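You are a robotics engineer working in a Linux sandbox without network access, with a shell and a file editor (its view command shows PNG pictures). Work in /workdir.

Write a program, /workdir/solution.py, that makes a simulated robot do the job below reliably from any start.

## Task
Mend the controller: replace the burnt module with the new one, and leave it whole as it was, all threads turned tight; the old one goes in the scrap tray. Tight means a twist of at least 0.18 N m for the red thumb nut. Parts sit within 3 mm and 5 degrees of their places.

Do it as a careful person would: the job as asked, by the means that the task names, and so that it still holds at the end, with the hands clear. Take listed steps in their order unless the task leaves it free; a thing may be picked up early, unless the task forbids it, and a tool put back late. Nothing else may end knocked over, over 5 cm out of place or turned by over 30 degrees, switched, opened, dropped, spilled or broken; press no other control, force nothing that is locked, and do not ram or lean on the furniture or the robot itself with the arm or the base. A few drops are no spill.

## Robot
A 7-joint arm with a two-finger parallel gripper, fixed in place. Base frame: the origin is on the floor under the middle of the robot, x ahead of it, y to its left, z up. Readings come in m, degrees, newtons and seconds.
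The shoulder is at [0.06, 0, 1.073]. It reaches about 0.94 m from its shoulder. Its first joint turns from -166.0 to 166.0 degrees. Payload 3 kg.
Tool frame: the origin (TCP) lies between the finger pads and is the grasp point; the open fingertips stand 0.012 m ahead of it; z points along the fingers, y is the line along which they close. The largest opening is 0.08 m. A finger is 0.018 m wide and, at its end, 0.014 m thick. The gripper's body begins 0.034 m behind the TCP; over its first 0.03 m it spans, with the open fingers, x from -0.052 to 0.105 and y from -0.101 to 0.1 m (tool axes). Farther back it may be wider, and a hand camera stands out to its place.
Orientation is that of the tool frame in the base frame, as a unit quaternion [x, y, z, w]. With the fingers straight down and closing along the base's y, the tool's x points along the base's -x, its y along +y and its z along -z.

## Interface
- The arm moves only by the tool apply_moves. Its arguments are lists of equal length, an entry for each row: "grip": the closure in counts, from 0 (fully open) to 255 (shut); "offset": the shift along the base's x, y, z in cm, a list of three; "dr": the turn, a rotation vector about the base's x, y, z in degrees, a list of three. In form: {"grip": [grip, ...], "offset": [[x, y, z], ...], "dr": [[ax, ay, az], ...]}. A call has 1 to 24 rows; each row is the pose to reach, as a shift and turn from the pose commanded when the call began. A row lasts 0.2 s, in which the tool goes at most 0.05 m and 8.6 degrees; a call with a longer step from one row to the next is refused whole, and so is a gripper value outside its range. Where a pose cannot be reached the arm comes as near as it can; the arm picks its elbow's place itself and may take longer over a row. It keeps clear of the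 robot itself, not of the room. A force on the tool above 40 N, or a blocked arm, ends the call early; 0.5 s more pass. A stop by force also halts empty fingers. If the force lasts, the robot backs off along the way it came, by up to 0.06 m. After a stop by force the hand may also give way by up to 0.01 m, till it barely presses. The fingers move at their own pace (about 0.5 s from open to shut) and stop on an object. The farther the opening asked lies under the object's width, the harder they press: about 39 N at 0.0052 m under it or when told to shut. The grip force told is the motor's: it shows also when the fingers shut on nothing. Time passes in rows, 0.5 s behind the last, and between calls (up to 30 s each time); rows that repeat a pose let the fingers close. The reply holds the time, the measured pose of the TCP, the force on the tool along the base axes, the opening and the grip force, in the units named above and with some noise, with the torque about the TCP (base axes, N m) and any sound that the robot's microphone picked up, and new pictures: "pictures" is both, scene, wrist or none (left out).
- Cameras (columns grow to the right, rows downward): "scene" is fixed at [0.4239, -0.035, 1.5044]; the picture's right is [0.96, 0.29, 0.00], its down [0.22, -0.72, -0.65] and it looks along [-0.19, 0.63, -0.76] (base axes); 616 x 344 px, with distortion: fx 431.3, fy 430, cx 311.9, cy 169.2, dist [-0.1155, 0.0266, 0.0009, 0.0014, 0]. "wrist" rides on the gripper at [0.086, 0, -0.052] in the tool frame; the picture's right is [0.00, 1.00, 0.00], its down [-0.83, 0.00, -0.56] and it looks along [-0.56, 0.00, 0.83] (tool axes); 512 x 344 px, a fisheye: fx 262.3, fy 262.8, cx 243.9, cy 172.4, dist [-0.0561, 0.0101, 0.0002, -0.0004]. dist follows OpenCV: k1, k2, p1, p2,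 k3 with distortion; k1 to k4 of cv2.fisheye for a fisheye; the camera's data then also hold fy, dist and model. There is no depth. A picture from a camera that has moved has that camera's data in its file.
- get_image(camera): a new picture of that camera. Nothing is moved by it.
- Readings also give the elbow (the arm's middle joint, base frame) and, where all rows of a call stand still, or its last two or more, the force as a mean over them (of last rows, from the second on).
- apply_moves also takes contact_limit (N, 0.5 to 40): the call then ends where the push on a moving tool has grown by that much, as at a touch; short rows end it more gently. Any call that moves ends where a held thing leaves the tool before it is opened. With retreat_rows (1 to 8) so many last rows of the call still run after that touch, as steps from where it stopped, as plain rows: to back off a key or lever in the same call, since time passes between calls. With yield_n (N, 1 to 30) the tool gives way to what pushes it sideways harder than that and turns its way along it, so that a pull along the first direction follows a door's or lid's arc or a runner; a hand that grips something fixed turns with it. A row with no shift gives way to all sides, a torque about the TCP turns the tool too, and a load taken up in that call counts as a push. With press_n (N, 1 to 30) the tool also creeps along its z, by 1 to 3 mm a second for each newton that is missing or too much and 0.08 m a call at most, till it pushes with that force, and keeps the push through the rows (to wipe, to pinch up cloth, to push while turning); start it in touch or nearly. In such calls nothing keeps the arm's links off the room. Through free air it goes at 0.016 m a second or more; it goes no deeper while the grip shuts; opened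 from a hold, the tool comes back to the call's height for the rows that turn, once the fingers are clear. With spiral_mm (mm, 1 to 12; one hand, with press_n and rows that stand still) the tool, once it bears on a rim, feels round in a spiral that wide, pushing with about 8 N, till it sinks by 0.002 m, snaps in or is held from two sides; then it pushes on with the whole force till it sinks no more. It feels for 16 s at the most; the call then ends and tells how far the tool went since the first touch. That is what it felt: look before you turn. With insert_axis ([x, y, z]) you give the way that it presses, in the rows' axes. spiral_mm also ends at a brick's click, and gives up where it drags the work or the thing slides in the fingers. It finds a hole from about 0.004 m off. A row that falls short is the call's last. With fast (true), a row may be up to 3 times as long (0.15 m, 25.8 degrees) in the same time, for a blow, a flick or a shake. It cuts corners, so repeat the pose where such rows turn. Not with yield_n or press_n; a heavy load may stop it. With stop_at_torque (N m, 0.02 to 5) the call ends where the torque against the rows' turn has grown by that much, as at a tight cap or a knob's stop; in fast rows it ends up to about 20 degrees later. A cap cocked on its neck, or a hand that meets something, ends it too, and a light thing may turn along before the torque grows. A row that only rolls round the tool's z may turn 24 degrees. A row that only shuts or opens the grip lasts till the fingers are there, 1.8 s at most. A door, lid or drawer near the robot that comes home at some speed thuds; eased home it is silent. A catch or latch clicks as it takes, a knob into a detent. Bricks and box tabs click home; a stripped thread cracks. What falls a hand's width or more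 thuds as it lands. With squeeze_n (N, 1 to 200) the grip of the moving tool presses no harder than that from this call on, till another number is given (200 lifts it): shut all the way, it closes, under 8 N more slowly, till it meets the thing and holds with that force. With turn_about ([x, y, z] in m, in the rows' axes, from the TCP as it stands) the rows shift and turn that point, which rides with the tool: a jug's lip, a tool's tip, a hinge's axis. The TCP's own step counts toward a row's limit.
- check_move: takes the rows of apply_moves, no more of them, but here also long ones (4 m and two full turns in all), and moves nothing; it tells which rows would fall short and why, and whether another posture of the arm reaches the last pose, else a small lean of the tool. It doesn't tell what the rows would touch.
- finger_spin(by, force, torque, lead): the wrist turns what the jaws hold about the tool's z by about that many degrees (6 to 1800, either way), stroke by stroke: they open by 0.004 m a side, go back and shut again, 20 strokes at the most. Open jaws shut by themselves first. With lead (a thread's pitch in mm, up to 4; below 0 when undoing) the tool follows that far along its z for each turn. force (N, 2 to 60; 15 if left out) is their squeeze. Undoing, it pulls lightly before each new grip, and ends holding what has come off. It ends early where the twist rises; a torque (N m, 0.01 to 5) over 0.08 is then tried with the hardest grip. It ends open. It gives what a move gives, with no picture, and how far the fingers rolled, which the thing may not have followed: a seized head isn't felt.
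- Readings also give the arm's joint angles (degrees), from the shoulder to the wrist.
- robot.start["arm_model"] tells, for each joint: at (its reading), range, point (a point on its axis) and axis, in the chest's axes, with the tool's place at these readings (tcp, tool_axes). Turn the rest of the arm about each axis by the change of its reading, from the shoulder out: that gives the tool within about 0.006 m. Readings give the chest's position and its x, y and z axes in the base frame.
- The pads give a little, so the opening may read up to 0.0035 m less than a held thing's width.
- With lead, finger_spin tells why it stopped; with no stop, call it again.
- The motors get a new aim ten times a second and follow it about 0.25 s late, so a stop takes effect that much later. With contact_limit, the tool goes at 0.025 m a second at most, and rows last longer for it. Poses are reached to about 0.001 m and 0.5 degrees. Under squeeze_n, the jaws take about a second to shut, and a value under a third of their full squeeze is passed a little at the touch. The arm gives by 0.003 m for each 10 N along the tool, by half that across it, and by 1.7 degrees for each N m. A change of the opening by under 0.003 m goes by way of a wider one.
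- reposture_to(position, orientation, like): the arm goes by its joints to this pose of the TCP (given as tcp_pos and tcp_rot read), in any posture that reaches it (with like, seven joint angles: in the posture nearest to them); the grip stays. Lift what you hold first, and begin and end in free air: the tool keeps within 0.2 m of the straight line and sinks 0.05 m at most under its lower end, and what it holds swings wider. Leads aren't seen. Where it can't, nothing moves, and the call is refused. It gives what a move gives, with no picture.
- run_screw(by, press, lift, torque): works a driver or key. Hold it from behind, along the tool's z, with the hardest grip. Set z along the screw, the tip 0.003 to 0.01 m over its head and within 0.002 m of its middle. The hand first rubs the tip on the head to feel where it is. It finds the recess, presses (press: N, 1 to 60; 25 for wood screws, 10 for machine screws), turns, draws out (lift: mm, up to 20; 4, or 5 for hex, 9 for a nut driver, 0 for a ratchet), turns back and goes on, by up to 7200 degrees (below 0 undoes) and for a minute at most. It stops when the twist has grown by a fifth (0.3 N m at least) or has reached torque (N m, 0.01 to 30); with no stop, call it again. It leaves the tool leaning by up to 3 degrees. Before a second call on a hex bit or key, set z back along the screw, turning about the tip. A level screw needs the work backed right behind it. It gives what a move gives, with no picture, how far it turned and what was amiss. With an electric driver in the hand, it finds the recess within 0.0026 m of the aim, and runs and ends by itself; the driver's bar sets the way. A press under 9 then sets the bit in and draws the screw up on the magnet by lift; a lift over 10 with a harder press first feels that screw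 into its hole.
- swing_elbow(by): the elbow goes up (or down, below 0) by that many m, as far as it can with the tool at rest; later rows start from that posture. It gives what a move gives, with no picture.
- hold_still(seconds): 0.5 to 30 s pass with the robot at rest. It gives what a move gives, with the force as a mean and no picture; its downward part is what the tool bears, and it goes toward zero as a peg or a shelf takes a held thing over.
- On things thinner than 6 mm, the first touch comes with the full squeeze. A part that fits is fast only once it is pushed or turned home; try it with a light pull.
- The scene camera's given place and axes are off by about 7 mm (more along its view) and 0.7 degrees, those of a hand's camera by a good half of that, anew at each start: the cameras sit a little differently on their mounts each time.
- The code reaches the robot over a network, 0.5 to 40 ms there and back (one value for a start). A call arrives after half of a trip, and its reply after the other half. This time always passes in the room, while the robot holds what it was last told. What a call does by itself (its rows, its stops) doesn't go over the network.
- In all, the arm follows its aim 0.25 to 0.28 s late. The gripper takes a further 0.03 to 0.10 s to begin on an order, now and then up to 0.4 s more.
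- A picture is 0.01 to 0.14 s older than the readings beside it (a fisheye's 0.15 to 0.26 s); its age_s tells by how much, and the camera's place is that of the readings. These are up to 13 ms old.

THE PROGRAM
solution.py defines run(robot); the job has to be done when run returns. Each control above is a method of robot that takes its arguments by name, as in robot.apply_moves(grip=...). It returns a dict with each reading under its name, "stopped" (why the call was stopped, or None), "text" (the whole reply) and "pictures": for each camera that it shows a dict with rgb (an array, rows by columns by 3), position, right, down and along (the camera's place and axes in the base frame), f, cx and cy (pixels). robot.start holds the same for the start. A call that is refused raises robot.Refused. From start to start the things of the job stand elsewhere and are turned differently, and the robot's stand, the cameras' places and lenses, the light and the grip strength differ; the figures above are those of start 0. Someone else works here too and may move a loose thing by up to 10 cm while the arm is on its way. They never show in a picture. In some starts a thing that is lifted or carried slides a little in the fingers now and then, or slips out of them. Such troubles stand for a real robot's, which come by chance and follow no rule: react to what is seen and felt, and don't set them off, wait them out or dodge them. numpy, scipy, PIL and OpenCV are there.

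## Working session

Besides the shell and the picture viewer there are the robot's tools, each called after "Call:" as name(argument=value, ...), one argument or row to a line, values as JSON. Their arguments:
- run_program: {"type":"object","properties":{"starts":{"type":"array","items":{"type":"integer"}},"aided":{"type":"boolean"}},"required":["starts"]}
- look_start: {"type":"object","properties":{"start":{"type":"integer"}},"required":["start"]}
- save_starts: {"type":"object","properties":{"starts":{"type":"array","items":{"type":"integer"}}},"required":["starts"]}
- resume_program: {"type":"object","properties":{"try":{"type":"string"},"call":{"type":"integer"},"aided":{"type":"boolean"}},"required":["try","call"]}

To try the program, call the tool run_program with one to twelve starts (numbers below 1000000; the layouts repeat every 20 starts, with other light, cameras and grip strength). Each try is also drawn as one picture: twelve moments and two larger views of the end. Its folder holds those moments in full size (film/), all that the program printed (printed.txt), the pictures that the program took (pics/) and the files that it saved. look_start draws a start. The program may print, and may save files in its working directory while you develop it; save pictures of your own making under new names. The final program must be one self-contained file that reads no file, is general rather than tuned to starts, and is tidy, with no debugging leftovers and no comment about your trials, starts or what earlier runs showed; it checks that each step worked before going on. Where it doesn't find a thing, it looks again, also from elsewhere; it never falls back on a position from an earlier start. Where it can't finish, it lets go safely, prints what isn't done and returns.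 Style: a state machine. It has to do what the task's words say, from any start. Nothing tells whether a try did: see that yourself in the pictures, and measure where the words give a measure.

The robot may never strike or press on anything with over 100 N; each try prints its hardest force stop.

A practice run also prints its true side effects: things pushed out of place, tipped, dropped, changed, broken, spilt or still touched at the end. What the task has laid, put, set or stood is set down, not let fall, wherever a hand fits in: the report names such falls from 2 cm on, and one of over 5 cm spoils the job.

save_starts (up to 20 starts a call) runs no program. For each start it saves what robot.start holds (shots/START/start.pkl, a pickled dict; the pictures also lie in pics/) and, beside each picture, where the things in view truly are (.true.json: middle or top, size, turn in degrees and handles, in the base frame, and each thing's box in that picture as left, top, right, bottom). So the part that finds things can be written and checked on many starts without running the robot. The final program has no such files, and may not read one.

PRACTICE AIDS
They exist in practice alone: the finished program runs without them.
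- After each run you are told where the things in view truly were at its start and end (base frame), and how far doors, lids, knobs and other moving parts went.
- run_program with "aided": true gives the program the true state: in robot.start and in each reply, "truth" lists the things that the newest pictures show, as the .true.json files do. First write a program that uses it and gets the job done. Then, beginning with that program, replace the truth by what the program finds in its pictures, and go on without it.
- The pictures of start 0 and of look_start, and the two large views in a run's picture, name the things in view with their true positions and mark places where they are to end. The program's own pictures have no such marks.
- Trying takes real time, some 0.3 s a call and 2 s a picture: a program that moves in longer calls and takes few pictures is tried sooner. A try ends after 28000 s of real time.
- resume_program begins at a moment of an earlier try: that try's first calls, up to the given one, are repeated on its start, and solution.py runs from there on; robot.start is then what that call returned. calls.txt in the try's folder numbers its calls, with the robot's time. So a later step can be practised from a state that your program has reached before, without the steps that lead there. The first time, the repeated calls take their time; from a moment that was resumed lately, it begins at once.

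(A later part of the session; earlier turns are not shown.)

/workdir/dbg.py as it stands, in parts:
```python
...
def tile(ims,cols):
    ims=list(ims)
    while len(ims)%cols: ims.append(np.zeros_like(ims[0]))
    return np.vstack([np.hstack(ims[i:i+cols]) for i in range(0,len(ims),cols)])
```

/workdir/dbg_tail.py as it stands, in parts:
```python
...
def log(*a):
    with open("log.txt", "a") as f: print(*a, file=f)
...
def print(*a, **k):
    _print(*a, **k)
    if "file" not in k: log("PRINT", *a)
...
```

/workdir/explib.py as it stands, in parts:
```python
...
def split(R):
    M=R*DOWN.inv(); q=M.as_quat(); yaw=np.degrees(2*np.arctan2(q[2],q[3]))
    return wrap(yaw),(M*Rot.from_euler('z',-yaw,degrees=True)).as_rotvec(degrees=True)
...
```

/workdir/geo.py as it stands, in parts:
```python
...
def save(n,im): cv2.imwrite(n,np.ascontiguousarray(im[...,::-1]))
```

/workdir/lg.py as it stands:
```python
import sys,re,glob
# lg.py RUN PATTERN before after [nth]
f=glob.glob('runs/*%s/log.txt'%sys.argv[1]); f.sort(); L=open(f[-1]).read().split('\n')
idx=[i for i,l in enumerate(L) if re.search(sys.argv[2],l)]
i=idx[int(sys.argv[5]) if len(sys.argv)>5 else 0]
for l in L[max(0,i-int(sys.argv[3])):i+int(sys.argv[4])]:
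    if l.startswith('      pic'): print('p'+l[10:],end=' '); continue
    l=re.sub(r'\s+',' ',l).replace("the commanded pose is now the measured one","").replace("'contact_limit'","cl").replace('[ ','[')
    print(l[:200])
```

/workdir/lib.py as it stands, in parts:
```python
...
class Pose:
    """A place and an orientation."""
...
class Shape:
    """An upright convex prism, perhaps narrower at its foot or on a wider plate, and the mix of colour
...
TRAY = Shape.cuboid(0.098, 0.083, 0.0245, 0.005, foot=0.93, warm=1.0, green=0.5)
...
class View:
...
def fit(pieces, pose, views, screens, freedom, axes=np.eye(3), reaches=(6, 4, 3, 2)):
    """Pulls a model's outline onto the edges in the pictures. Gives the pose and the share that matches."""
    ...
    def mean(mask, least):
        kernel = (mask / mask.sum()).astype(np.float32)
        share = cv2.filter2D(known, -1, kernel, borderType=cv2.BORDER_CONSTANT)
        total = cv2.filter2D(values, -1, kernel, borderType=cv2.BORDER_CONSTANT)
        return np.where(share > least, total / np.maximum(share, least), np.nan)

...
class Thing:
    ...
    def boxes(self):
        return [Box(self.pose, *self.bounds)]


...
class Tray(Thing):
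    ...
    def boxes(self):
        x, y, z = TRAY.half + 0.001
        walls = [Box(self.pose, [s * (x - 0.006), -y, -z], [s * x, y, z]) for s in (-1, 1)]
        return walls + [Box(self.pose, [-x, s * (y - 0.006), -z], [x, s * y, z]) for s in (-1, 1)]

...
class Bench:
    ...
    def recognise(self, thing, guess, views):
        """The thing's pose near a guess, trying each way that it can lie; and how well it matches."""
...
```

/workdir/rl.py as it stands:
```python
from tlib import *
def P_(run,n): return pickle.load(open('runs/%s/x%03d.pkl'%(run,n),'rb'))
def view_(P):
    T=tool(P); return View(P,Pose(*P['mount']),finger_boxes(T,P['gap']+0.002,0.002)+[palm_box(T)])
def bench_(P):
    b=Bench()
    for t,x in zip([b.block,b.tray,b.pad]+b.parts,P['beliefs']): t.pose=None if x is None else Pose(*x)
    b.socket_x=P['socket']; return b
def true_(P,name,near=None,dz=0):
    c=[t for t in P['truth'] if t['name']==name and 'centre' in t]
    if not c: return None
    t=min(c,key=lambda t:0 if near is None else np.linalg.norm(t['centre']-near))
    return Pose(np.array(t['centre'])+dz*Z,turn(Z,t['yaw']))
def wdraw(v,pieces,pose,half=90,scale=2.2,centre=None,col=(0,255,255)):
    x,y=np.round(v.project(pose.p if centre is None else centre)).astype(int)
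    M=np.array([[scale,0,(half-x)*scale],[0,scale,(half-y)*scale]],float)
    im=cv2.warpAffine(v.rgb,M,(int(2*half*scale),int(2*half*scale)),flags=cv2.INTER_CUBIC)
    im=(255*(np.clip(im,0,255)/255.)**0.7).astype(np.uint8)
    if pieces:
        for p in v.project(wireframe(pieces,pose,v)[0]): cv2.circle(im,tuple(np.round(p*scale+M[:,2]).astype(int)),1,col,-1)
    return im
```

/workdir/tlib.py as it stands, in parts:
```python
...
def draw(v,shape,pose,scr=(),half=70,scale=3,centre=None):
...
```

View /workdir/v/a.png

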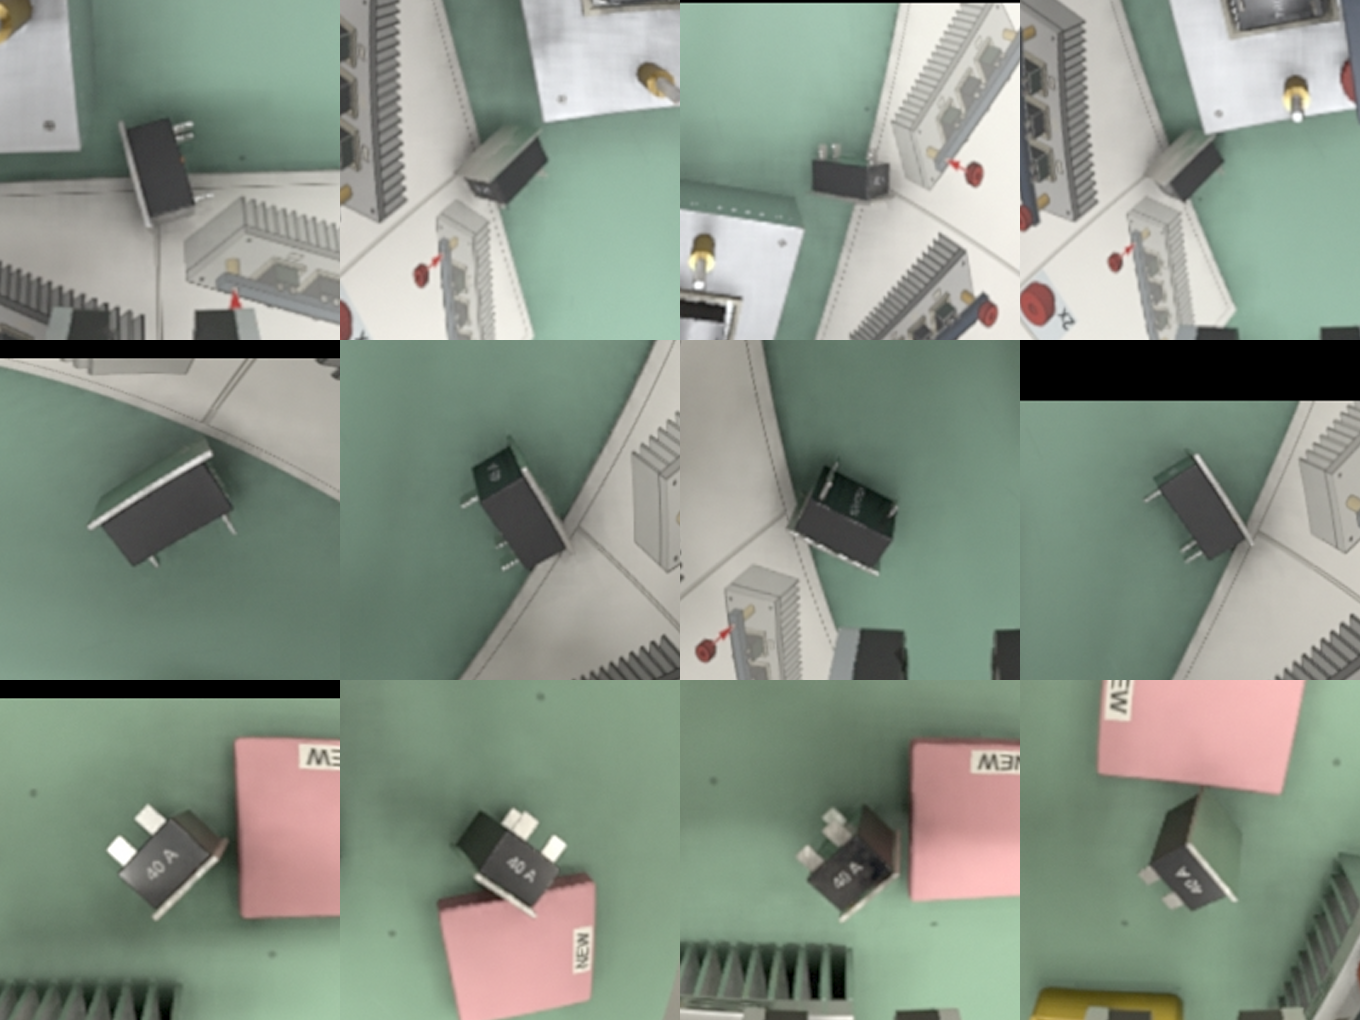

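```bash
cd /workdir && cat > ms.py <<'EOF'
import sys,glob,re,numpy as np,collections
R=collections.defaultdict(list)
for pat in sys.argv[1:]:
  for f in sorted(glob.glob('runs/%s*/log.txt'%pat)):
    L=open(f).read().split('\n')
    for i,l in enumerate(L):
        m=re.match(r'    recognise (\S+) (.*?) at .*?tilt (\S+) ERR \[(.*?)\].*true tilt (\S+)',l)
        if not m: continue
        close=any(x.startswith('  inspect') for x in L[i+1:i+3]) and not L[i+1].startswith('    recog')
        e=np.linalg.norm([float(x) for x in m.group(4).split()])
        R[(m.group(2),'close' if close else 'far','ok' if e<5 else 'near' if e<20 else 'false','top' if m.group(5)!='0' and e<20 else '')].append(float(m.group(1)))
for k in sorted(R):
    v=np.sort(R[k]); print(k,len(v),'low',v[:6],'high',v[-5:])
EOF
python ms.py 013 017; python lg.py 017_start7110 "grasp new module Rest" 0 12 1; python lg.py 017_start7111 "hand's way" 14 1 0; python lg.py 017_start7101 "STATE.*FIT_MODULE" 0 900 | grep -E "DROP|grasp|release|PRINT|foam pad" | grep -v "recognise 0.[0-4]" | cut -c1-160 | head -20
```

```text
('burnt module', 'close', 'false', '') 1 low [0.45] high [0.45]
('burnt module', 'close', 'ok', '') 49 low [0.86 0.9  0.91 0.91 0.94 0.96] high [1.26 1.27 1.27 1.27 1.34]
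('burnt module', 'close', 'ok', 'top') 7 low [0.77 0.93 0.95 0.97 0.97 1.01] high [0.95 0.97 0.97 1.01 1.05]
('burnt module', 'far', 'false', '') 2 low [-0.29  0.34] high [-0.29  0.34]
('burnt module', 'far', 'ok', 'top') 1 low [0.75] high [0.75]
('clamp bar', 'close', 'ok', '') 64 low [1.02 1.03 1.03 1.03 1.03 1.03] high [1.26 1.26 1.27 1.28 1.29]
('controller', 'close', 'ok', '') 29 low [0.76 0.84 0.84 0.85 0.85 0.87] high [0.92 0.93 0.93 0.93 0.93]
('foam pad', 'far', 'false', '') 503 low [0.01 0.05 0.06 0.07 0.08 0.08] high [0.52 0.54 0.58 0.59 0.59]
('foam pad', 'far', 'ok', '') 75 low [0.58 0.59 0.65 0.69 0.71 0.71] high [0.87 0.88 0.89 0.9  0.9 ]
('new module', 'close', 'false', '') 23 low [-0.2  -0.19 -0.14 -0.12 -0.09 -0.08] high [0.13 0.14 0.23 0.33 0.77]
('new module', 'close', 'near', '') 1 low [0.59] high [0.59]
('new module', 'close', 'near', 'top') 2 low [0.35 0.37] high [0.35 0.37]
('new module', 'close', 'ok', '') 103 low [0.67 0.73 0.77 0.83 0.85 0.86] high [1.22 1.22 1.23 1.23 1.25]
('new module', 'close', 'ok', 'top') 14 low [0.43 0.46 0.48 0.49 0.49 0.53] high [0.77 0.93 0.99 1.   1.02]
('new module', 'far', 'false', '') 175 low [-0.29 -0.03 -0.01 -0.01 -0.    0.  ] high [0.53 0.56 0.62 0.63 0.64]
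('new module', 'far', 'near', 'top') 3 low [0.52 0.57 0.57] high [0.52 0.57 0.57]
('new module', 'far', 'ok', '') 28 low [0.87 0.92 0.95 0.97 0.98 0.99] high [1.08 1.08 1.09 1.13 1.29]
('new module', 'far', 'ok', 'top') 30 low [0.43 0.44 0.44 0.64 0.65 0.67] high [1.08 1.08 1.08 1.09 1.09]
('scrap tray', 'close', 'ok', '') 60 low [0.41 0.45 0.46 0.48 0.51 0.51] high [0.75 0.77 0.78 0.79 0.79]
('scrap tray', 'far', 'false', '') 141 low [0.15 0.2  0.2  0.21 0.21 0.21] high [0.33 0.35 0.44 0.44 0.45]
('scrap tray', 'far', 'near', '') 9 low [0.3  0.33 0.37 0.37 0.38 0.38] high [0.38 0.38 0.38 0.4  0.41]
('scrap tray', 'far', 'ok', '') 92 low [0.52 0.53 0.53 0.58 0.59 0.59] high [0.84 0.84 0.86 0.87 0.87]
('thumb nut', 'close', 'ok', '') 159 low [1.19 1.33 1.34 1.34 1.35 1.35] high [1.45 1.45 1.45 1.47 1.47]
 grasp new module Rest (array([-110. , 153.4, -19.8]), 'yaw -159 lean 46 open 0.057 room 3.2', 'skew', -24) 1.7s
 apply t=885 [-132.4 38.5 174.8] yaw 126.0 lean 27.7 F [0.5, -0.3, -1.0] gap 20.1/0 q7 -64 
 apply t=890 [-110. 153. 44.] yaw -158.6 lean 46.0 F [-0.7, 0.4, -0.1] gap 20.1/0 q7 -125 
 apply t=891 [-109.7 152.8 24.4] yaw -158.7 lean 45.8 F [-0.2, -0.6, 0.1] gap 20.1/0 q7 -124 
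 apply t=892 [-109.7 152.8 24.4] yaw -158.7 lean 45.8 F [0.6, -0.3, 0.8] gap 57.0/0 q7 -124 
p125  refit 0.69 [25.3 35. 16.5] [0.3 0.4 -0. ] 0.93
 apply t=894 [-112. 149.8 20.5] yaw -158.7 lean 46.9 F [0.7, 0.3, -0.7] gap 57.0/0 q7 -120 {cl: 6} the forearm leant on something, up to 46 N | hardest press of base, trunk or arm so far: 46 N | stopp
 apply t=895 [-115.3 148.6 21.6] yaw -158.5 lean 47.3 F [-1.1, 0.1, 1.2] gap 57.0/0 q7 -118 {cl: 6} the forearm leant on something, up to 46 N | hardest press of base, trunk or arm so far: 46 N | stop
 apply t=896 [-114.4 147.8 39.3] yaw -158.5 lean 47.2 F [0.6, 0.1, 0.6] gap 57.0/0 q7 -119 the forearm leant on something, up to 17 N | hardest press of base, trunk or arm so far: 46 N
PRINT Could not fit the new module this time: something is in the hand's way.
STATE t=896 SURVEY_BENCH None
 recognise 1.02 new module at [-3.6 -0.6 15.2] yaw 2.9 tilt 10.2 ERR [-1.1 -0.4 -1. ] dyaw -0.5 true tilt 12 (3 views, 0.2s)
 tabs 0.75
 inspect True new module at [-3.6 -0.6 15.2] yaw 2.9 tilt 10.2 ERR [-1.1 -0.4 -1. ] dyaw -0.5 true tilt 12
 grasp new module Site (array([-3.2, -0.6, 23.7]), 'yaw 3 lean 0 open 0.038 room -0.6', 'skew', 0) 0.2s
 apply t=703 [-3.3 -0.6 69.1] yaw 3.0 lean 0.3 F [0.1, 0.8, 0.1] gap 20.3/0 q7 19 
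 apply t=704 [-3.3 -0.5 69.2] yaw 3.0 lean 0.3 F [-1.1, 0.0, 0.2] gap 37.7/0 q7 19 
p84  refit 0.62 [25.3 35. 16.5] [0.1 0.1 0. ] 0.20
 apply t=706 [-1.9 -0.1 44.3] yaw 3.0 lean 0.3 F [0.3, -0.2, -0.1] gap 37.7/0 q7 19 {cl: 6} 
 apply t=707 [-1.9 -0.1 44.5] yaw 3.0 lean 0.3 F [-0.7, 0.5, -1.5] gap 37.7/0 q7 19 {cl: 10} 
 apply t=708 [-2.5 -0.6 42.7] yaw 3.0 lean 0.2 F [0.2, 0.9, -0.2] gap 37.7/0 q7 19 {cl: 10} 
 apply t=710 [-3.7 0.7 33.4] yaw 3.0 lean 0.2 F [-0.7, 0.6, 0.6] gap 37.7/0 q7 19 {cl: 6} stopped in row 5: the force on the tool changed by as much as was asked; the commanded pose now lies on the ro
 apply t=710 [-3. 0. 33.4] yaw 3.0 lean 0.2 F [-0.2, 1.8, -0.4] gap 37.7/0 q7 19 {cl: 6} stopped in row 2: the force on the tool changed by as much as was asked; the commanded pose now lies on the row
 apply t=712 [-2.9 0.8 53.6] yaw 3.0 lean 0.2 F [0.3, -0.4, 0.8] gap 37.7/0 q7 18 
PRINT Could not fit the new module this time: something is in the hand's way.
 grasp new module Site (array([-233.9, -76.8, -24.5]), 'yaw -33 lean 0 open 0.035 room 0.8', 'skew', 0) 0.1s
DROP new module [-232.5 -79.1 105.4]
PRINT Could not fit the new module this time: the new module slipped out of the fingers.
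 recognise 0.90 foam pad at [-173. -134. -38.6] yaw -4.1 tilt 0.0 ERR [-0.4 -1.3 0.9] dyaw -0.4 true tilt 0 (3 views, 0.0s)
 grasp new module Site (array([-232.8, -79.8, -24.5]), 'yaw -33 lean 0 open 0.035 room 2.1', 'skew', 0) 0.2s
DROP new module [-233. -80.6 8.4]
PRINT Could not fit the new module this time: the new module slipped out of the fingers.
 recognise 0.90 foam pad at [-172.5 -134.6 -38.7] yaw -4.2 tilt 0.0 ERR [-0.1 -1.8 0.8] dyaw 0.5 true tilt 0 (3 views, 0.0s)
 grasp new module Site (array([-232.6, -80.6, -24.6]), 'yaw -33 lean 0 open 0.035 room 1.9', 'skew', 0) 0.1s
DROP new module [-230.3 -80.1 101.6]
PRINT Could not fit the new module this time: the new module slipped out of the fingers.
 recognise 0.88 foam pad at [-169.7 -138.5 -38.6] yaw -6.8 tilt 0.0 ERR [0.2 -2. 0.9] dyaw -0.0 true tilt 0 (3 views, 0.0s)
 grasp new module Site (array([-231. , -79.4, -24.6]), 'yaw -33 lean 0 open 0.035 room 5.5', 'skew', 0) 0.0s
 release new module at [0.3 0.3 11.4] yaw -0.4 tilt 0.1 ERR [0.2 -0.4 0.1] dyaw -0.3 true tilt 0
 grasp clamp bar Site (array([24.6, -35.2, 28.6]), 'yaw 90 lean 0 open 0.026 room 2.8', 'skew', 0.0) 0.0s
 release clamp bar at [-0.2 0.4 25.2] yaw -0.0 tilt 0.2 ERR [-0.4 0.2 0.7] dyaw -0.2 true tilt 0
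 grasp thumb nut Site (array([-97.5, -32.7, 15.9]), 'yaw -15 lean 0 open 0.035 room 3.9', 'skew', 0.0) 0.3s
 release thumb nut at [-98.4 -0.7 46.8] yaw 135.1 tilt 0.1 ERR [0.1 -1.2 1.3] dyaw -46.9 true tilt 0
 grasp thumb nut Site (array([97.9, -36. , 15.9]), 'yaw 15 lean 0 open 0.035 room 3.9', 'skew', 0.0) 0.3s
 release thumb nut at [98.2 0.3 46.6] yaw 119.9 tilt 0.4 ERR [-0. -0.2 0.8] dyaw -42.9 true tilt 0
```

```bash
cd /workdir && grep -h "leant on" runs/01[137]*/log.txt | wc -l; grep -l "leant on" runs/0*/log.txt; cat > y2.py <<'EOF'
from rl import *
import re,glob
def cases(name,pats=('011','013','017')):
  for pat in pats:
    for f in sorted(glob.glob('runs/%s*/log.txt'%pat)):
        L=open(f).read().split('\n'); pics=[]
        for i,l in enumerate(L):
            if l.startswith('      pic'): pics.append(int(l.split()[1]))
            m=re.match(r'    recognise (\S+) %s at .*?ERR \[(.*?)\].*\((\d+) views'%name,l)
            if m and any(x.startswith('  inspect') for x in L[i+1:i+3]) and not L[i+1].startswith('    recog'):
                yield f[5:-8],pics[-int(m.group(3)):],float(m.group(1)),np.linalg.norm([float(x) for x in m.group(2).split()])
if __name__=='__main__':
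    C=sorted(cases('scrap tray'),key=lambda c:c[2]); print([(c[0][4:],c[1],c[2]) for c in C[:10]])
    print([c for c in cases('new module') if c[3]>5 and c[2]>0.5])
    ims=[]
    for run,ns,s,e in C[:4]:
        for n in ns:
            P=P_(run,n); v=view_(P); b=bench_(P)
            ims.append(draw(v,TRAY,b.recognise(b.tray,b.tray.pose,[view_(P_(run,k)) for k in ns])[0],b.boxes(b.tray),half=125,scale=1.7))
    save('v/a.png',tile(ims,4))
EOF
python y2.py
```

```text
10
runs/017_start7110/log.txt
[('start7105', [43, 44], 0.41), ('start7100', [43, 44], 0.45), ('start7105', [189, 190], 0.46), ('start7105', [48, 49], 0.48), ('start2010', [104, 105], 0.51), ('start7105', [59, 60], 0.51), ('start7105', [194, 195], 0.51), ('start7107', [11, 12], 0.51), ('start2213', [11, 12], 0.53), ('start2805', [135, 136], 0.54)]
[('011_start2519', [87, 88, 89], 0.55, np.float64(7.956129712366434)), ('011_start2519', [98, 99, 100], 0.58, np.float64(7.302739212103908)), ('011_start2519', [113, 114, 115], 0.59, np.float64(7.539230729988305)), ('011_start2519', [124, 125, 126], 0.53, np.float64(6.132699242584785)), ('011_start2519', [136, 137, 138], 0.51, np.float64(6.407807737440318)), ('011_start2519', [150, 151, 152], 0.59, np.float64(7.406753674856482)), ('011_start2519', [168, 169, 170], 0.58, np.float64(8.278888814327681)), ('011_start2519', [182, 183, 184], 0.53, np.float64(7.647875521999557)), ('011_start2519', [197, 198, 199], 0.61, np.float64(7.274613391789284)), ('011_start2519', [208, 209, 210], 0.58, np.float64(5.576737397439474)), ('017_start7113', [66, 67, 68], 0.59, np.float64(7.933473388119481)), ('017_start7114', [68, 69, 70], 0.77, np.float64(96.76724652484434))]
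```

View /workdir/v/a.png

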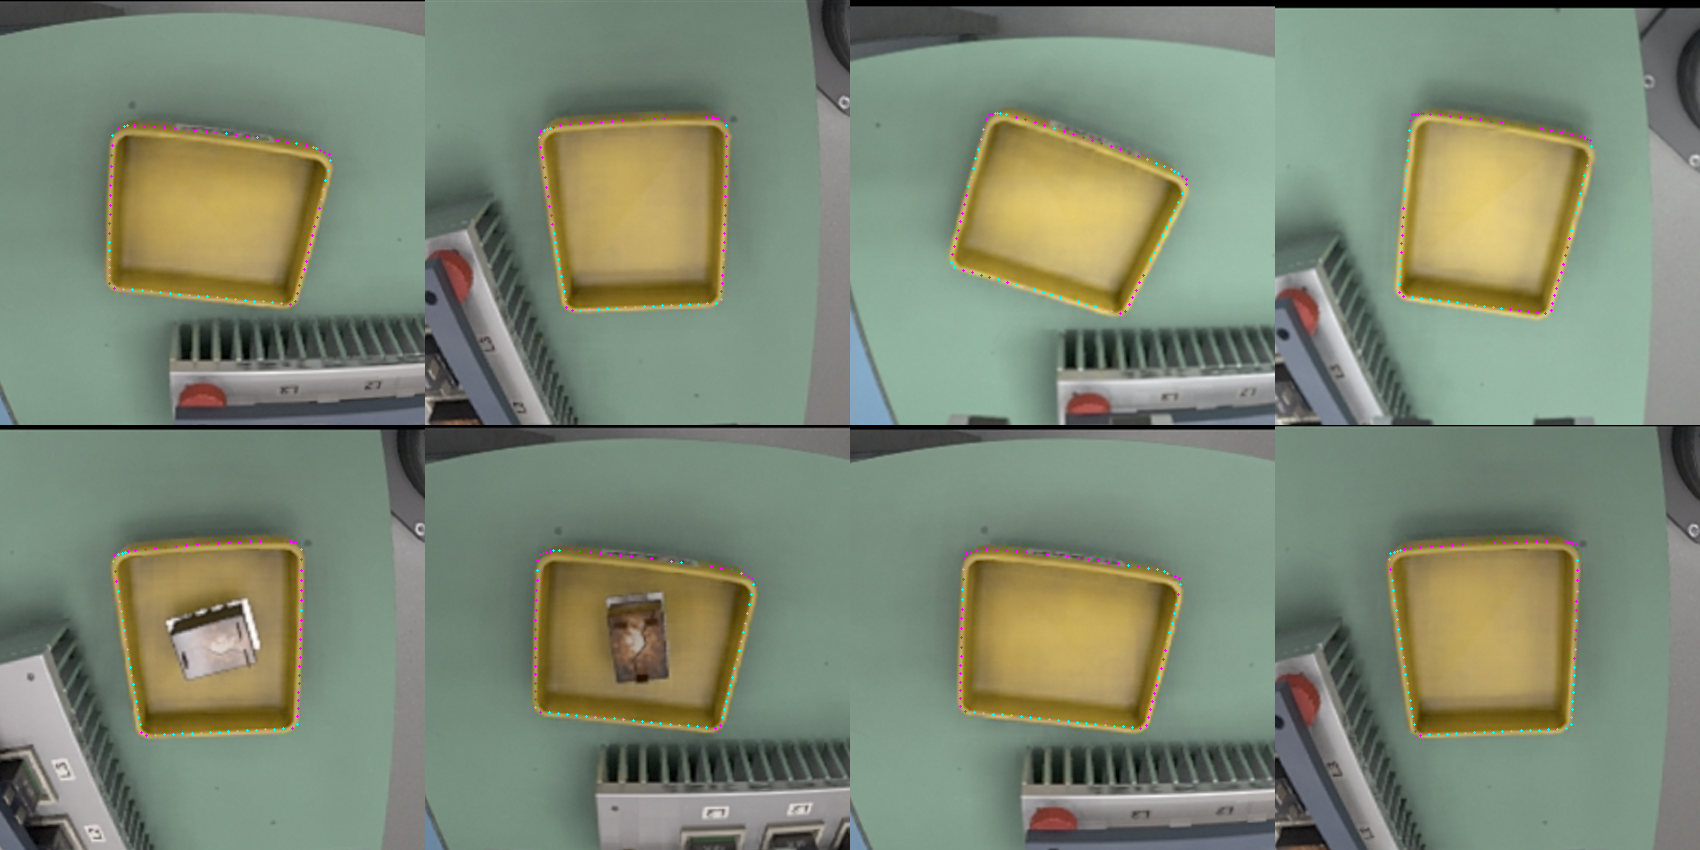

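```bash
cd /workdir && cat > y3.py <<'EOF'
from y2 import *
C=sorted(cases('scrap tray'),key=lambda c:c[2]); C=C[:8]+C[8::5]
D=[]
for run,ns,s,e in C:
    Ps=[P_(run,n) for n in ns]; b=bench_(Ps[-1]); vs=[view_(P) for P in Ps]
    D.append((b,vs,b.recognise(b.tray,b.tray.pose,vs)[0]))
print([t for t in Ps[0]['truth'] if t['name']=='scrap tray'],len(D))
def cham(x,y,c): 
    return np.array([[x/2,y/2-c],[x/2-c,y/2],[c-x/2,y/2],[-x/2,y/2-c],[-x/2,c-y/2],[c-x/2,-y/2],[x/2-c,-y/2],[x/2,c-y/2]])
def score(p):
    x,y,h,f,c=p; S=Shape(cham(x,y,c),h,0.005,foot=f,warm=1.0,green=0.5); out=[]
    for b,vs,pose in D:
        q=Pose([*pose.p[:2],b.level+h/2],pose.R)
        out.append(fit([(S,Pose())],q,vs,b.boxes(b.tray),b.tray.freedom,reaches=(4,3,2))[1])
    return np.array(out)
p=np.array([0.099,0.084,0.0245,0.95,0.004]); best=score(p); print(best.mean(),best.min())
for steps in ([.001,.001,.001,.02,.001],[.0005,.0005,.0005,.01,.0005]):
    for it in range(3):
        ch=False
        for k in range(5):
            for s in (1,-1):
                q=p.copy(); q[k]+=s*steps[k]; r=score(q)
                if r.mean()>best.mean(): p,best,ch=q,r,True; break
        print((p*1e3).round(1),best.mean().round(3),best.min().round(2))
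        if not ch: break
EOF
time python y3.py; python lg.py 017_start7114 "recognise 0.77 new" 12 14 0 | cut -c1-170
```

```text
[{'name': 'scrap tray', 'top': [0.37, 0.381, 0.744], 'size': [0.09, 0.075], 'yaw': -62.0}, {'name': 'scrap tray', 'centre': [0.37, 0.381, 0.752], 'size': [0.1, 0.085, 0.025], 'yaw': -62.0, 'tilt': 0, 'foot_top_z': [0.74, 0.765]}] 26
0.6764849074975658 0.4620253164556962
[ 98.   83.   25.5 970.    5. ] 0.766 0.5
[ 98.   83.   25.5 970.    5. ] 0.766 0.5
[ 98.   83.   25.5 970.    5. ] 0.766 0.5
 recognise 0.43 foam pad at [164.4 -259.3 -39. ] yaw 90.6 tilt 0.0 ERR [334.8 -134.4 -0. ] dyaw 87.3 true tilt 0 (3 views, 0.1s)
 recognise 0.40 foam pad at [-179.6 -261.5 -39. ] yaw -178.7 tilt 0.0 ERR [-9.3 -136.6 -0. ] dyaw 178.0 true tilt 0 (3 views, 0.1s)
 recognise 0.27 foam pad at [-239.9 -262.4 -39. ] yaw -179.9 tilt 0.0 ERR [-69.5 -137.5 -0. ] dyaw 176.8 true tilt 0 (3 views, 0.1s)
 recognise 0.34 foam pad at [-429. -21.1 -38.9] yaw 84.8 tilt 0.0 ERR [-258.7 103.8 0. ] dyaw 81.5 true tilt 0 (3 views, 0.2s)
 recognise 0.41 foam pad at [-380.5 -23.8 -39. ] yaw 87.9 tilt 0.0 ERR [-210.2 101.1 -0. ] dyaw 84.6 true tilt 0 (3 views, 0.2s)
STATE t=631 FIND_THING new module
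 apply t=637 [-173. -57.4 59.9] yaw 0.2 lean 0.1 F [-0.3, 0.1, -1.1] gap 19.8/0 q7 37 
p68  apply t=640 [-173.5 -56.6 60.2] yaw 80.1 lean 0.1 F [-1.2, 0.7, -0.6] gap 19.8/0 q7 -35 
p69  apply t=645 [-172.2 -55.9 59.2] yaw -140.0 lean 0.1 F [0.2, -0.1, -0.4] gap 19.8/0 q7 -164 
p70  recognise 0.77 new module at [-170.8 -56.3 -32.4] yaw -174.3 tilt 0.0 ERR [32.9 -91. 0.7] dyaw 0.4 true tilt 0 (3 views, 0.9s)
 tabs 0.75
 inspect True new module at [-170.8 -56.3 -32.4] yaw -174.3 tilt 0.0 ERR [32.9 -91. 0.7] dyaw 0.4 true tilt 0
STATE t=645 FIT_MODULE new module
 apply t=647 [-170.4 -56.3 60.5] yaw -140.0 lean 0.1 F [0.6, -0.2, 0.3] gap 19.8/0 q7 -164 
p71  apply t=651 [-170.5 -55.9 60.9] yaw 80.3 lean 0.3 F [-1.1, -0.1, -0.4] gap 19.8/0 q7 -36 
p72  apply t=654 [-170. -55.1 60. ] yaw -0.1 lean 0.1 F [0.4, 0.4, -0.6] gap 19.8/0 q7 37 
p73  recognise -0.14 new module at [-169.4 -76.8 -17.5] yaw -86.3 tilt 87.8 ERR [36.4 -111.5 13.6] dyaw 88.4 true tilt 0 (3 views, 1.7s)
 inspect False new module
 apply t=659 [169.4 -154.8 179.2] yaw 0.2 lean 4.4 F [-0.2, -0.5, 0.4] gap 19.8/0 q7 -7 
p74 
real	0m11.525s
user	0m10.940s
sys	0m0.776s
```

```bash
cd /workdir && cat >> y3.py <<'EOF'
x,y,h,f,c=p; S=Shape(cham(x,y,c),h,0.005,foot=f,warm=1.0,green=0.5); ims=[]
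print(np.sort(best).round(2))
for i in np.argsort(best)[:3]:
    b,vs,pose=D[i]; q=fit([(S,Pose())],Pose([*pose.p[:2],b.level+h/2],pose.R),vs,b.boxes(b.tray),b.tray.freedom)[0]
    ims+=[draw(v,S,q,b.boxes(b.tray),half=95,scale=3) for v in vs]
save('v/a.png',tile(ims,3))
EOF
python y3.py | tail -2
```

```text
[ 98.   83.   25.5 970.    5. ] 0.766 0.5
[0.5  0.6  0.66 0.68 0.68 0.72 0.72 0.72 0.74 0.77 0.77 0.79 0.8  0.8  0.8  0.81 0.81 0.81 0.82 0.83 0.83 0.83 0.84 0.84 0.87 0.88]
```

View /workdir/v/a.png

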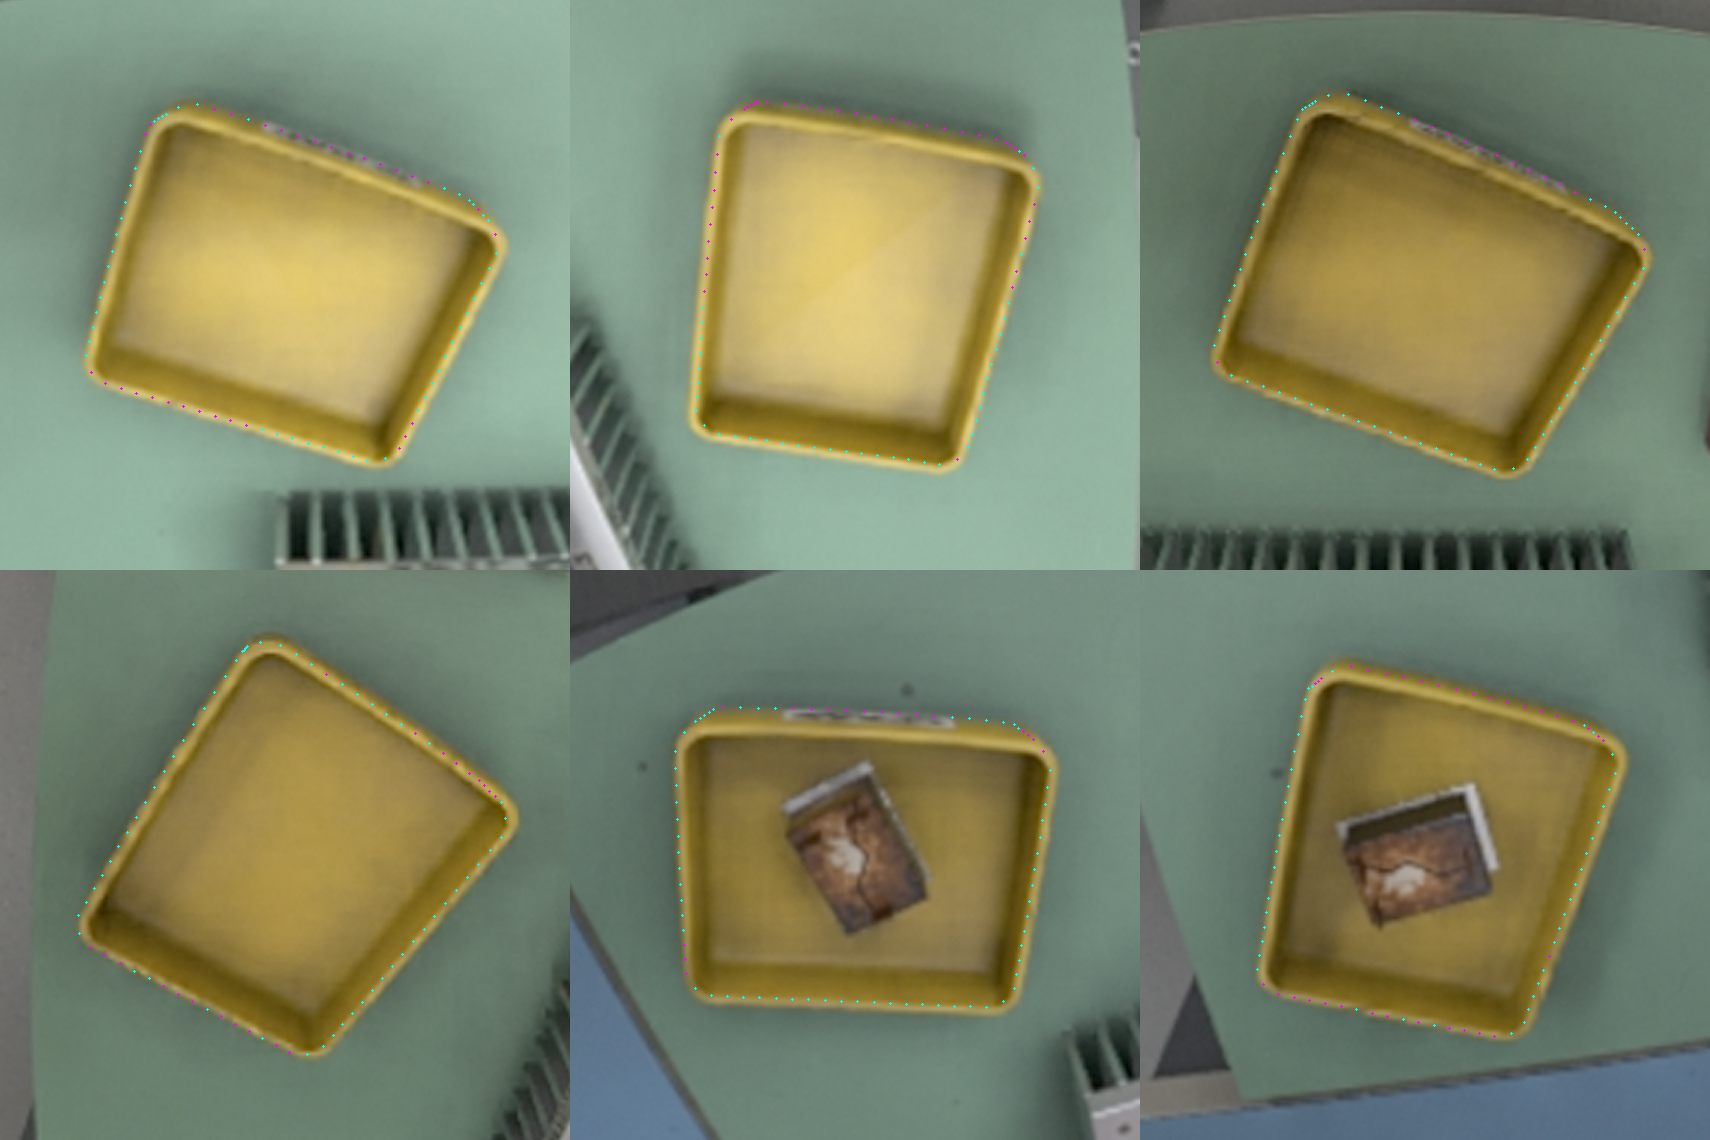

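```bash
cd /workdir; ls; wc -l src/*.py; cat build.py; cat ed.py; cat src/a_geometry.py
```

```text
blk.py
build.py
cal.pkl
cal005.pkl
data_tail.py
dbg.py
dbg_tail.py
drop_tail.py
ed.py
ev.py
exp_tail.py
explib.py
geo.py
ih.py
lg.py
lib.py
mont.py
ms.py
pics
pl.py
rl.py
runs
shots
solution.py
src
src_010
src_011
src_017
st.py
start0
t1.py
t2.py
t3.py
t4.py
t5.py
t6.py
t7.py
t8.py
t9.py
t_cal.py
t_cal2.py
t_mod0.py
tlib.py
u1.py
u2.py
u3.py
u4.py
u5.py
u6.py
v
vis.py
w1.py
w2.pkl
w2.py
w3.py
w4.py
w5.py
w6.py
w7.py
y1.py
y2.py
y3.py
  178 src/a_geometry.py
  234 src/b_vision.py
  139 src/c_search.py
  154 src/d_arm.py
  266 src/e_bench.py
  172 src/f_plan.py
  289 src/g_skills.py
  295 src/h_job.py
 1727 total
import sys,glob
s=''.join(open(f).read() for f in sorted(glob.glob('src/[a-y]_*.py')))
open('lib.py','w').write(s)
if len(sys.argv)>1:
    if sys.argv[1]!='final': s+=''.join(open(f).read() for f in sys.argv[1:])
    open('solution.py','w').write(s)
def sub(f,a,b,n=1):
    s=open(f).read(); assert s.count(a)>=1,(f,a); assert n==0 or s.count(a)==n,(f,a,s.count(a)); open(f,'w').write(s.replace(a,b))
def cut(f,a,b,new=''):
    s=open(f).read(); i=s.index(a); j=s.index(b,i) if b else len(s); open(f,'w').write(s[:i]+new+s[j:])
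A,B,C,D,Ee,F,G,H=['/workdir/src/'+x for x in 'a_geometry.py b_vision.py c_search.py d_arm.py e_bench.py f_plan.py g_skills.py h_job.py'.split()]
T='/workdir/dbg_tail.py'
"""Mend the heater controller: swap its burnt power module for the new one.

Lengths are in metres and angles in degrees. The controller's frame lies in the middle of its top
face, with x along the clamp bar and y toward the back. A part's frame lies in its middle.
"""
import itertools
from enum import Enum
from functools import cached_property, lru_cache
from typing import NamedTuple

import cv2
import numpy as np
from scipy import ndimage
from scipy.spatial.transform import Rotation

X, Y, Z = np.eye(3)


class Setback(Exception):
    """A step did not work out and has to be tried afresh."""


# ---------------------------------------------------------------------------------------- geometry

def unit(v):
    return v / (np.linalg.norm(v, axis=-1, keepdims=True) + 1e-12)


def wrap(angle):
    return (angle + 180) % 360 - 180


def angle_between(a, b):
    return np.degrees(np.arccos(np.clip(unit(a) @ unit(b), -1, 1)))


def turn(axis, angle):
    return Rotation.from_rotvec(np.radians(angle) * unit(axis)).as_matrix()


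def swing(a, b):
    """The shortest turn that takes direction a to direction b."""
    return turn(np.cross(a, b), angle_between(a, b))


def squared_to(R, direction):
    """The orientation turned so that its axis nearest to the direction lies along it."""
    along = direction @ R
    k = np.abs(along).argmax()
    return swing(R[:, k], np.sign(along[k]) * direction) @ R


def lattice(*axes):
    return np.array(list(itertools.product(*axes)), float)


class Pose:
    """A place and an orientation."""

    def __init__(self, p=(0, 0, 0), R=np.eye(3)):
        self.p, self.R = np.array(p, float), np.array(R, float)

    @property
    def yaw(self):
        return np.degrees(np.arctan2(self.R[1, 0], self.R[0, 0]))

    def at(self, points):
        return np.asarray(points, float) @ self.R.T + self.p

    def local(self, points):
        return (np.asarray(points, float) - self.p) @ self.R

    def __mul__(self, other):
        return Pose(self.at(other.p), self.R @ other.R)

    def inverse(self):
        return Pose(-self.p @ self.R, self.R.T)

    def shifted(self, shift):
        return Pose(self.p + shift, self.R)

    def gap_to(self, other):
        """The shift and the turn (radians) that lead to the other pose."""
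        return np.r_[other.p - self.p, Rotation.from_matrix(other.R @ self.R.T).as_rotvec()]

    def nudged(self, step, axes):
        """Shifted by step[:3] and turned about its origin by step[3:] (radians), along the given axes."""
        return Pose(self.p + axes @ step[:3], Rotation.from_rotvec(axes @ step[3:6]).as_matrix() @ self.R)


class Box:
    """A box between two corners, given in some frame."""

    def __init__(self, frame, low, high):
        self.pose = frame * Pose(np.add(low, high) / 2)
        self.half = np.abs(np.subtract(high, low)) / 2

    def distance(self, points):
        beyond = np.abs(self.pose.local(points)) - self.half
        return np.linalg.norm(np.maximum(beyond, 0), axis=-1) + np.minimum(beyond.max(-1), 0)

    def skin(self, spacing):
        """Points all over the surface."""
        points = lattice(*(np.linspace(-h, h, 2 + int(2 * h / spacing)) for h in self.half))
        return self.pose.at(points[np.any(np.isclose(np.abs(points), self.half), axis=1)])

    def hides(self, eye, points, depth=0.004):
        origin = self.pose.local(eye)
        way = self.pose.local(points) - origin
        heading = unit(way) + 1e-9
        a, b = (-self.half - origin) / heading, (self.half - origin) / heading
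        enter, leave = np.minimum(a, b).max(-1), np.maximum(a, b).min(-1)
        return (enter < leave) & (leave > 0) & (enter < np.linalg.norm(way, axis=-1) - depth)


def hidden(boxes, eye, points):
    return np.any([np.zeros(len(points), bool)] + [box.hides(eye, points) for box in boxes], axis=0)


class Shape:
    """An upright convex prism, perhaps narrower at its foot or on a wider plate, and the mix of colour
    channels in which it stands out."""

    def __init__(self, outline, height, spacing, foot=1.0, plate=None, **colour):
        self.plate, self.colour = plate, colour
        n = len(outline)
        low = np.column_stack([foot * outline, np.full(n, -height / 2)])
        high = np.column_stack([outline, np.full(n, height / 2)])
        self.half = high.max(0)
        self.normals = np.vstack([unit(np.cross(np.roll(low, -1, 0) - low, high - low)), Z, -Z])
        self.offsets = np.r_[np.sum(self.normals[:n] * low, 1), height / 2, height / 2]
        samples = []
        for i in range(n):
            j = (i + 1) % n
            for a, b, face in ((high[i], high[j], n), (low[i], low[j], n + 1), (low[j], high[j], j)):
                count = round(np.linalg.norm(b - a) / spacing)
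                samples += [(a + (b - a) * (k + 0.5) / count, unit(b - a), (i, face)) for k in range(count)]
        self.points, self.tangents, self.faces = (np.array(column) for column in zip(*samples))

    @classmethod
    def cuboid(cls, x, y, z, spacing, **more):
        return cls(np.array([[1, 1], [-1, 1], [-1, -1], [1, -1]]) * [x / 2, y / 2], z, spacing, **more)

    @classmethod
    def cylinder(cls, radius, z, spacing, **more):
        angles = np.linspace(0, 2 * np.pi, 32, endpoint=False)
        return cls(radius * np.column_stack([np.cos(angles), np.sin(angles)]), z, spacing, **more)

    def outline(self, eye, creases=False):
        """Points on the edges that bound the shape as seen from `eye`, and those edges' directions."""
        facing = (self.normals @ eye > self.offsets)[self.faces]
        on = facing[:, 0] != facing[:, 1]
        if creases:
            on |= facing[:, 0] & (np.sum(self.normals[self.faces[:, 0]] * self.normals[self.faces[:, 1]], 1) < 0.5)
        return self.points[on], self.tangents[on]

    def box(self, pose, margin=0.0):
        return Box(pose, -self.half - margin, self.half + margin)


BLOCK = Shape.cuboid(0.2303, 0.1003, 0.0002, 0.004, light=0.5, green=-1.5)
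NUT = Shape.cylinder(0.0127, 0.0092, 0.002, warm=1.0, green=-1.0)
BAR = Shape.cuboid(0.224, 0.016, 0.010, 0.002, light=-0.5, tint=-1.0, warm=-1.5)
MODULE = Shape.cuboid(0.0253, 0.035, 0.0165, 0.002, plate=([-0.014, -0.021, -0.0125], [0.014, 0.021, -0.0085]), light=-0.5, tint=-1.0)
TRAY = Shape.cuboid(0.098, 0.083, 0.0245, 0.005, foot=0.93, warm=1.0, green=0.5)
PAD = Shape.cuboid(0.069, 0.069, 0.012, 0.005, green=-2.0)

BLOCK_HEIGHT = 0.045
STUD_X, STUD_TOP = 0.098, 0.040
SOCKET_X = (-0.05, 0.0, 0.05)
BAR_Z, NUT_Z, MODULE_Z = 0.025, 0.0404, 0.0119

TAB = Shape.cuboid(0.0063, 0.0008, 0.008, 0.002)
NUT_DETAIL = [(NUT, Pose()), (Shape.cylinder(0.0075, 0.0058, 0.0015), Pose([0, 0, -0.0075]))]
NUT_DETAIL += [(Shape.cylinder(0.0034, 0.0002, 0.0006), Pose([0, 0, z])) for z in (0.0046, -0.0104)]
BAR_DETAIL = [(BAR, Pose())] + [(Shape.cylinder(0.004, 0.0002, 0.0006), Pose([x, 0, 0.005])) for x in (-STUD_X, STUD_X)]
MODULE_DETAIL = [(MODULE, Pose()), (Shape.cuboid(0.028, 0.042, 0.003, 0.002), Pose([0, 0, -0.0104]))]
MODULE_DETAIL += [(TAB, Pose([x, y, 0.0121])) for x, y in ((-0.007, -0.0135), (0.007, -0.0135), (0, 0.0135))]
```

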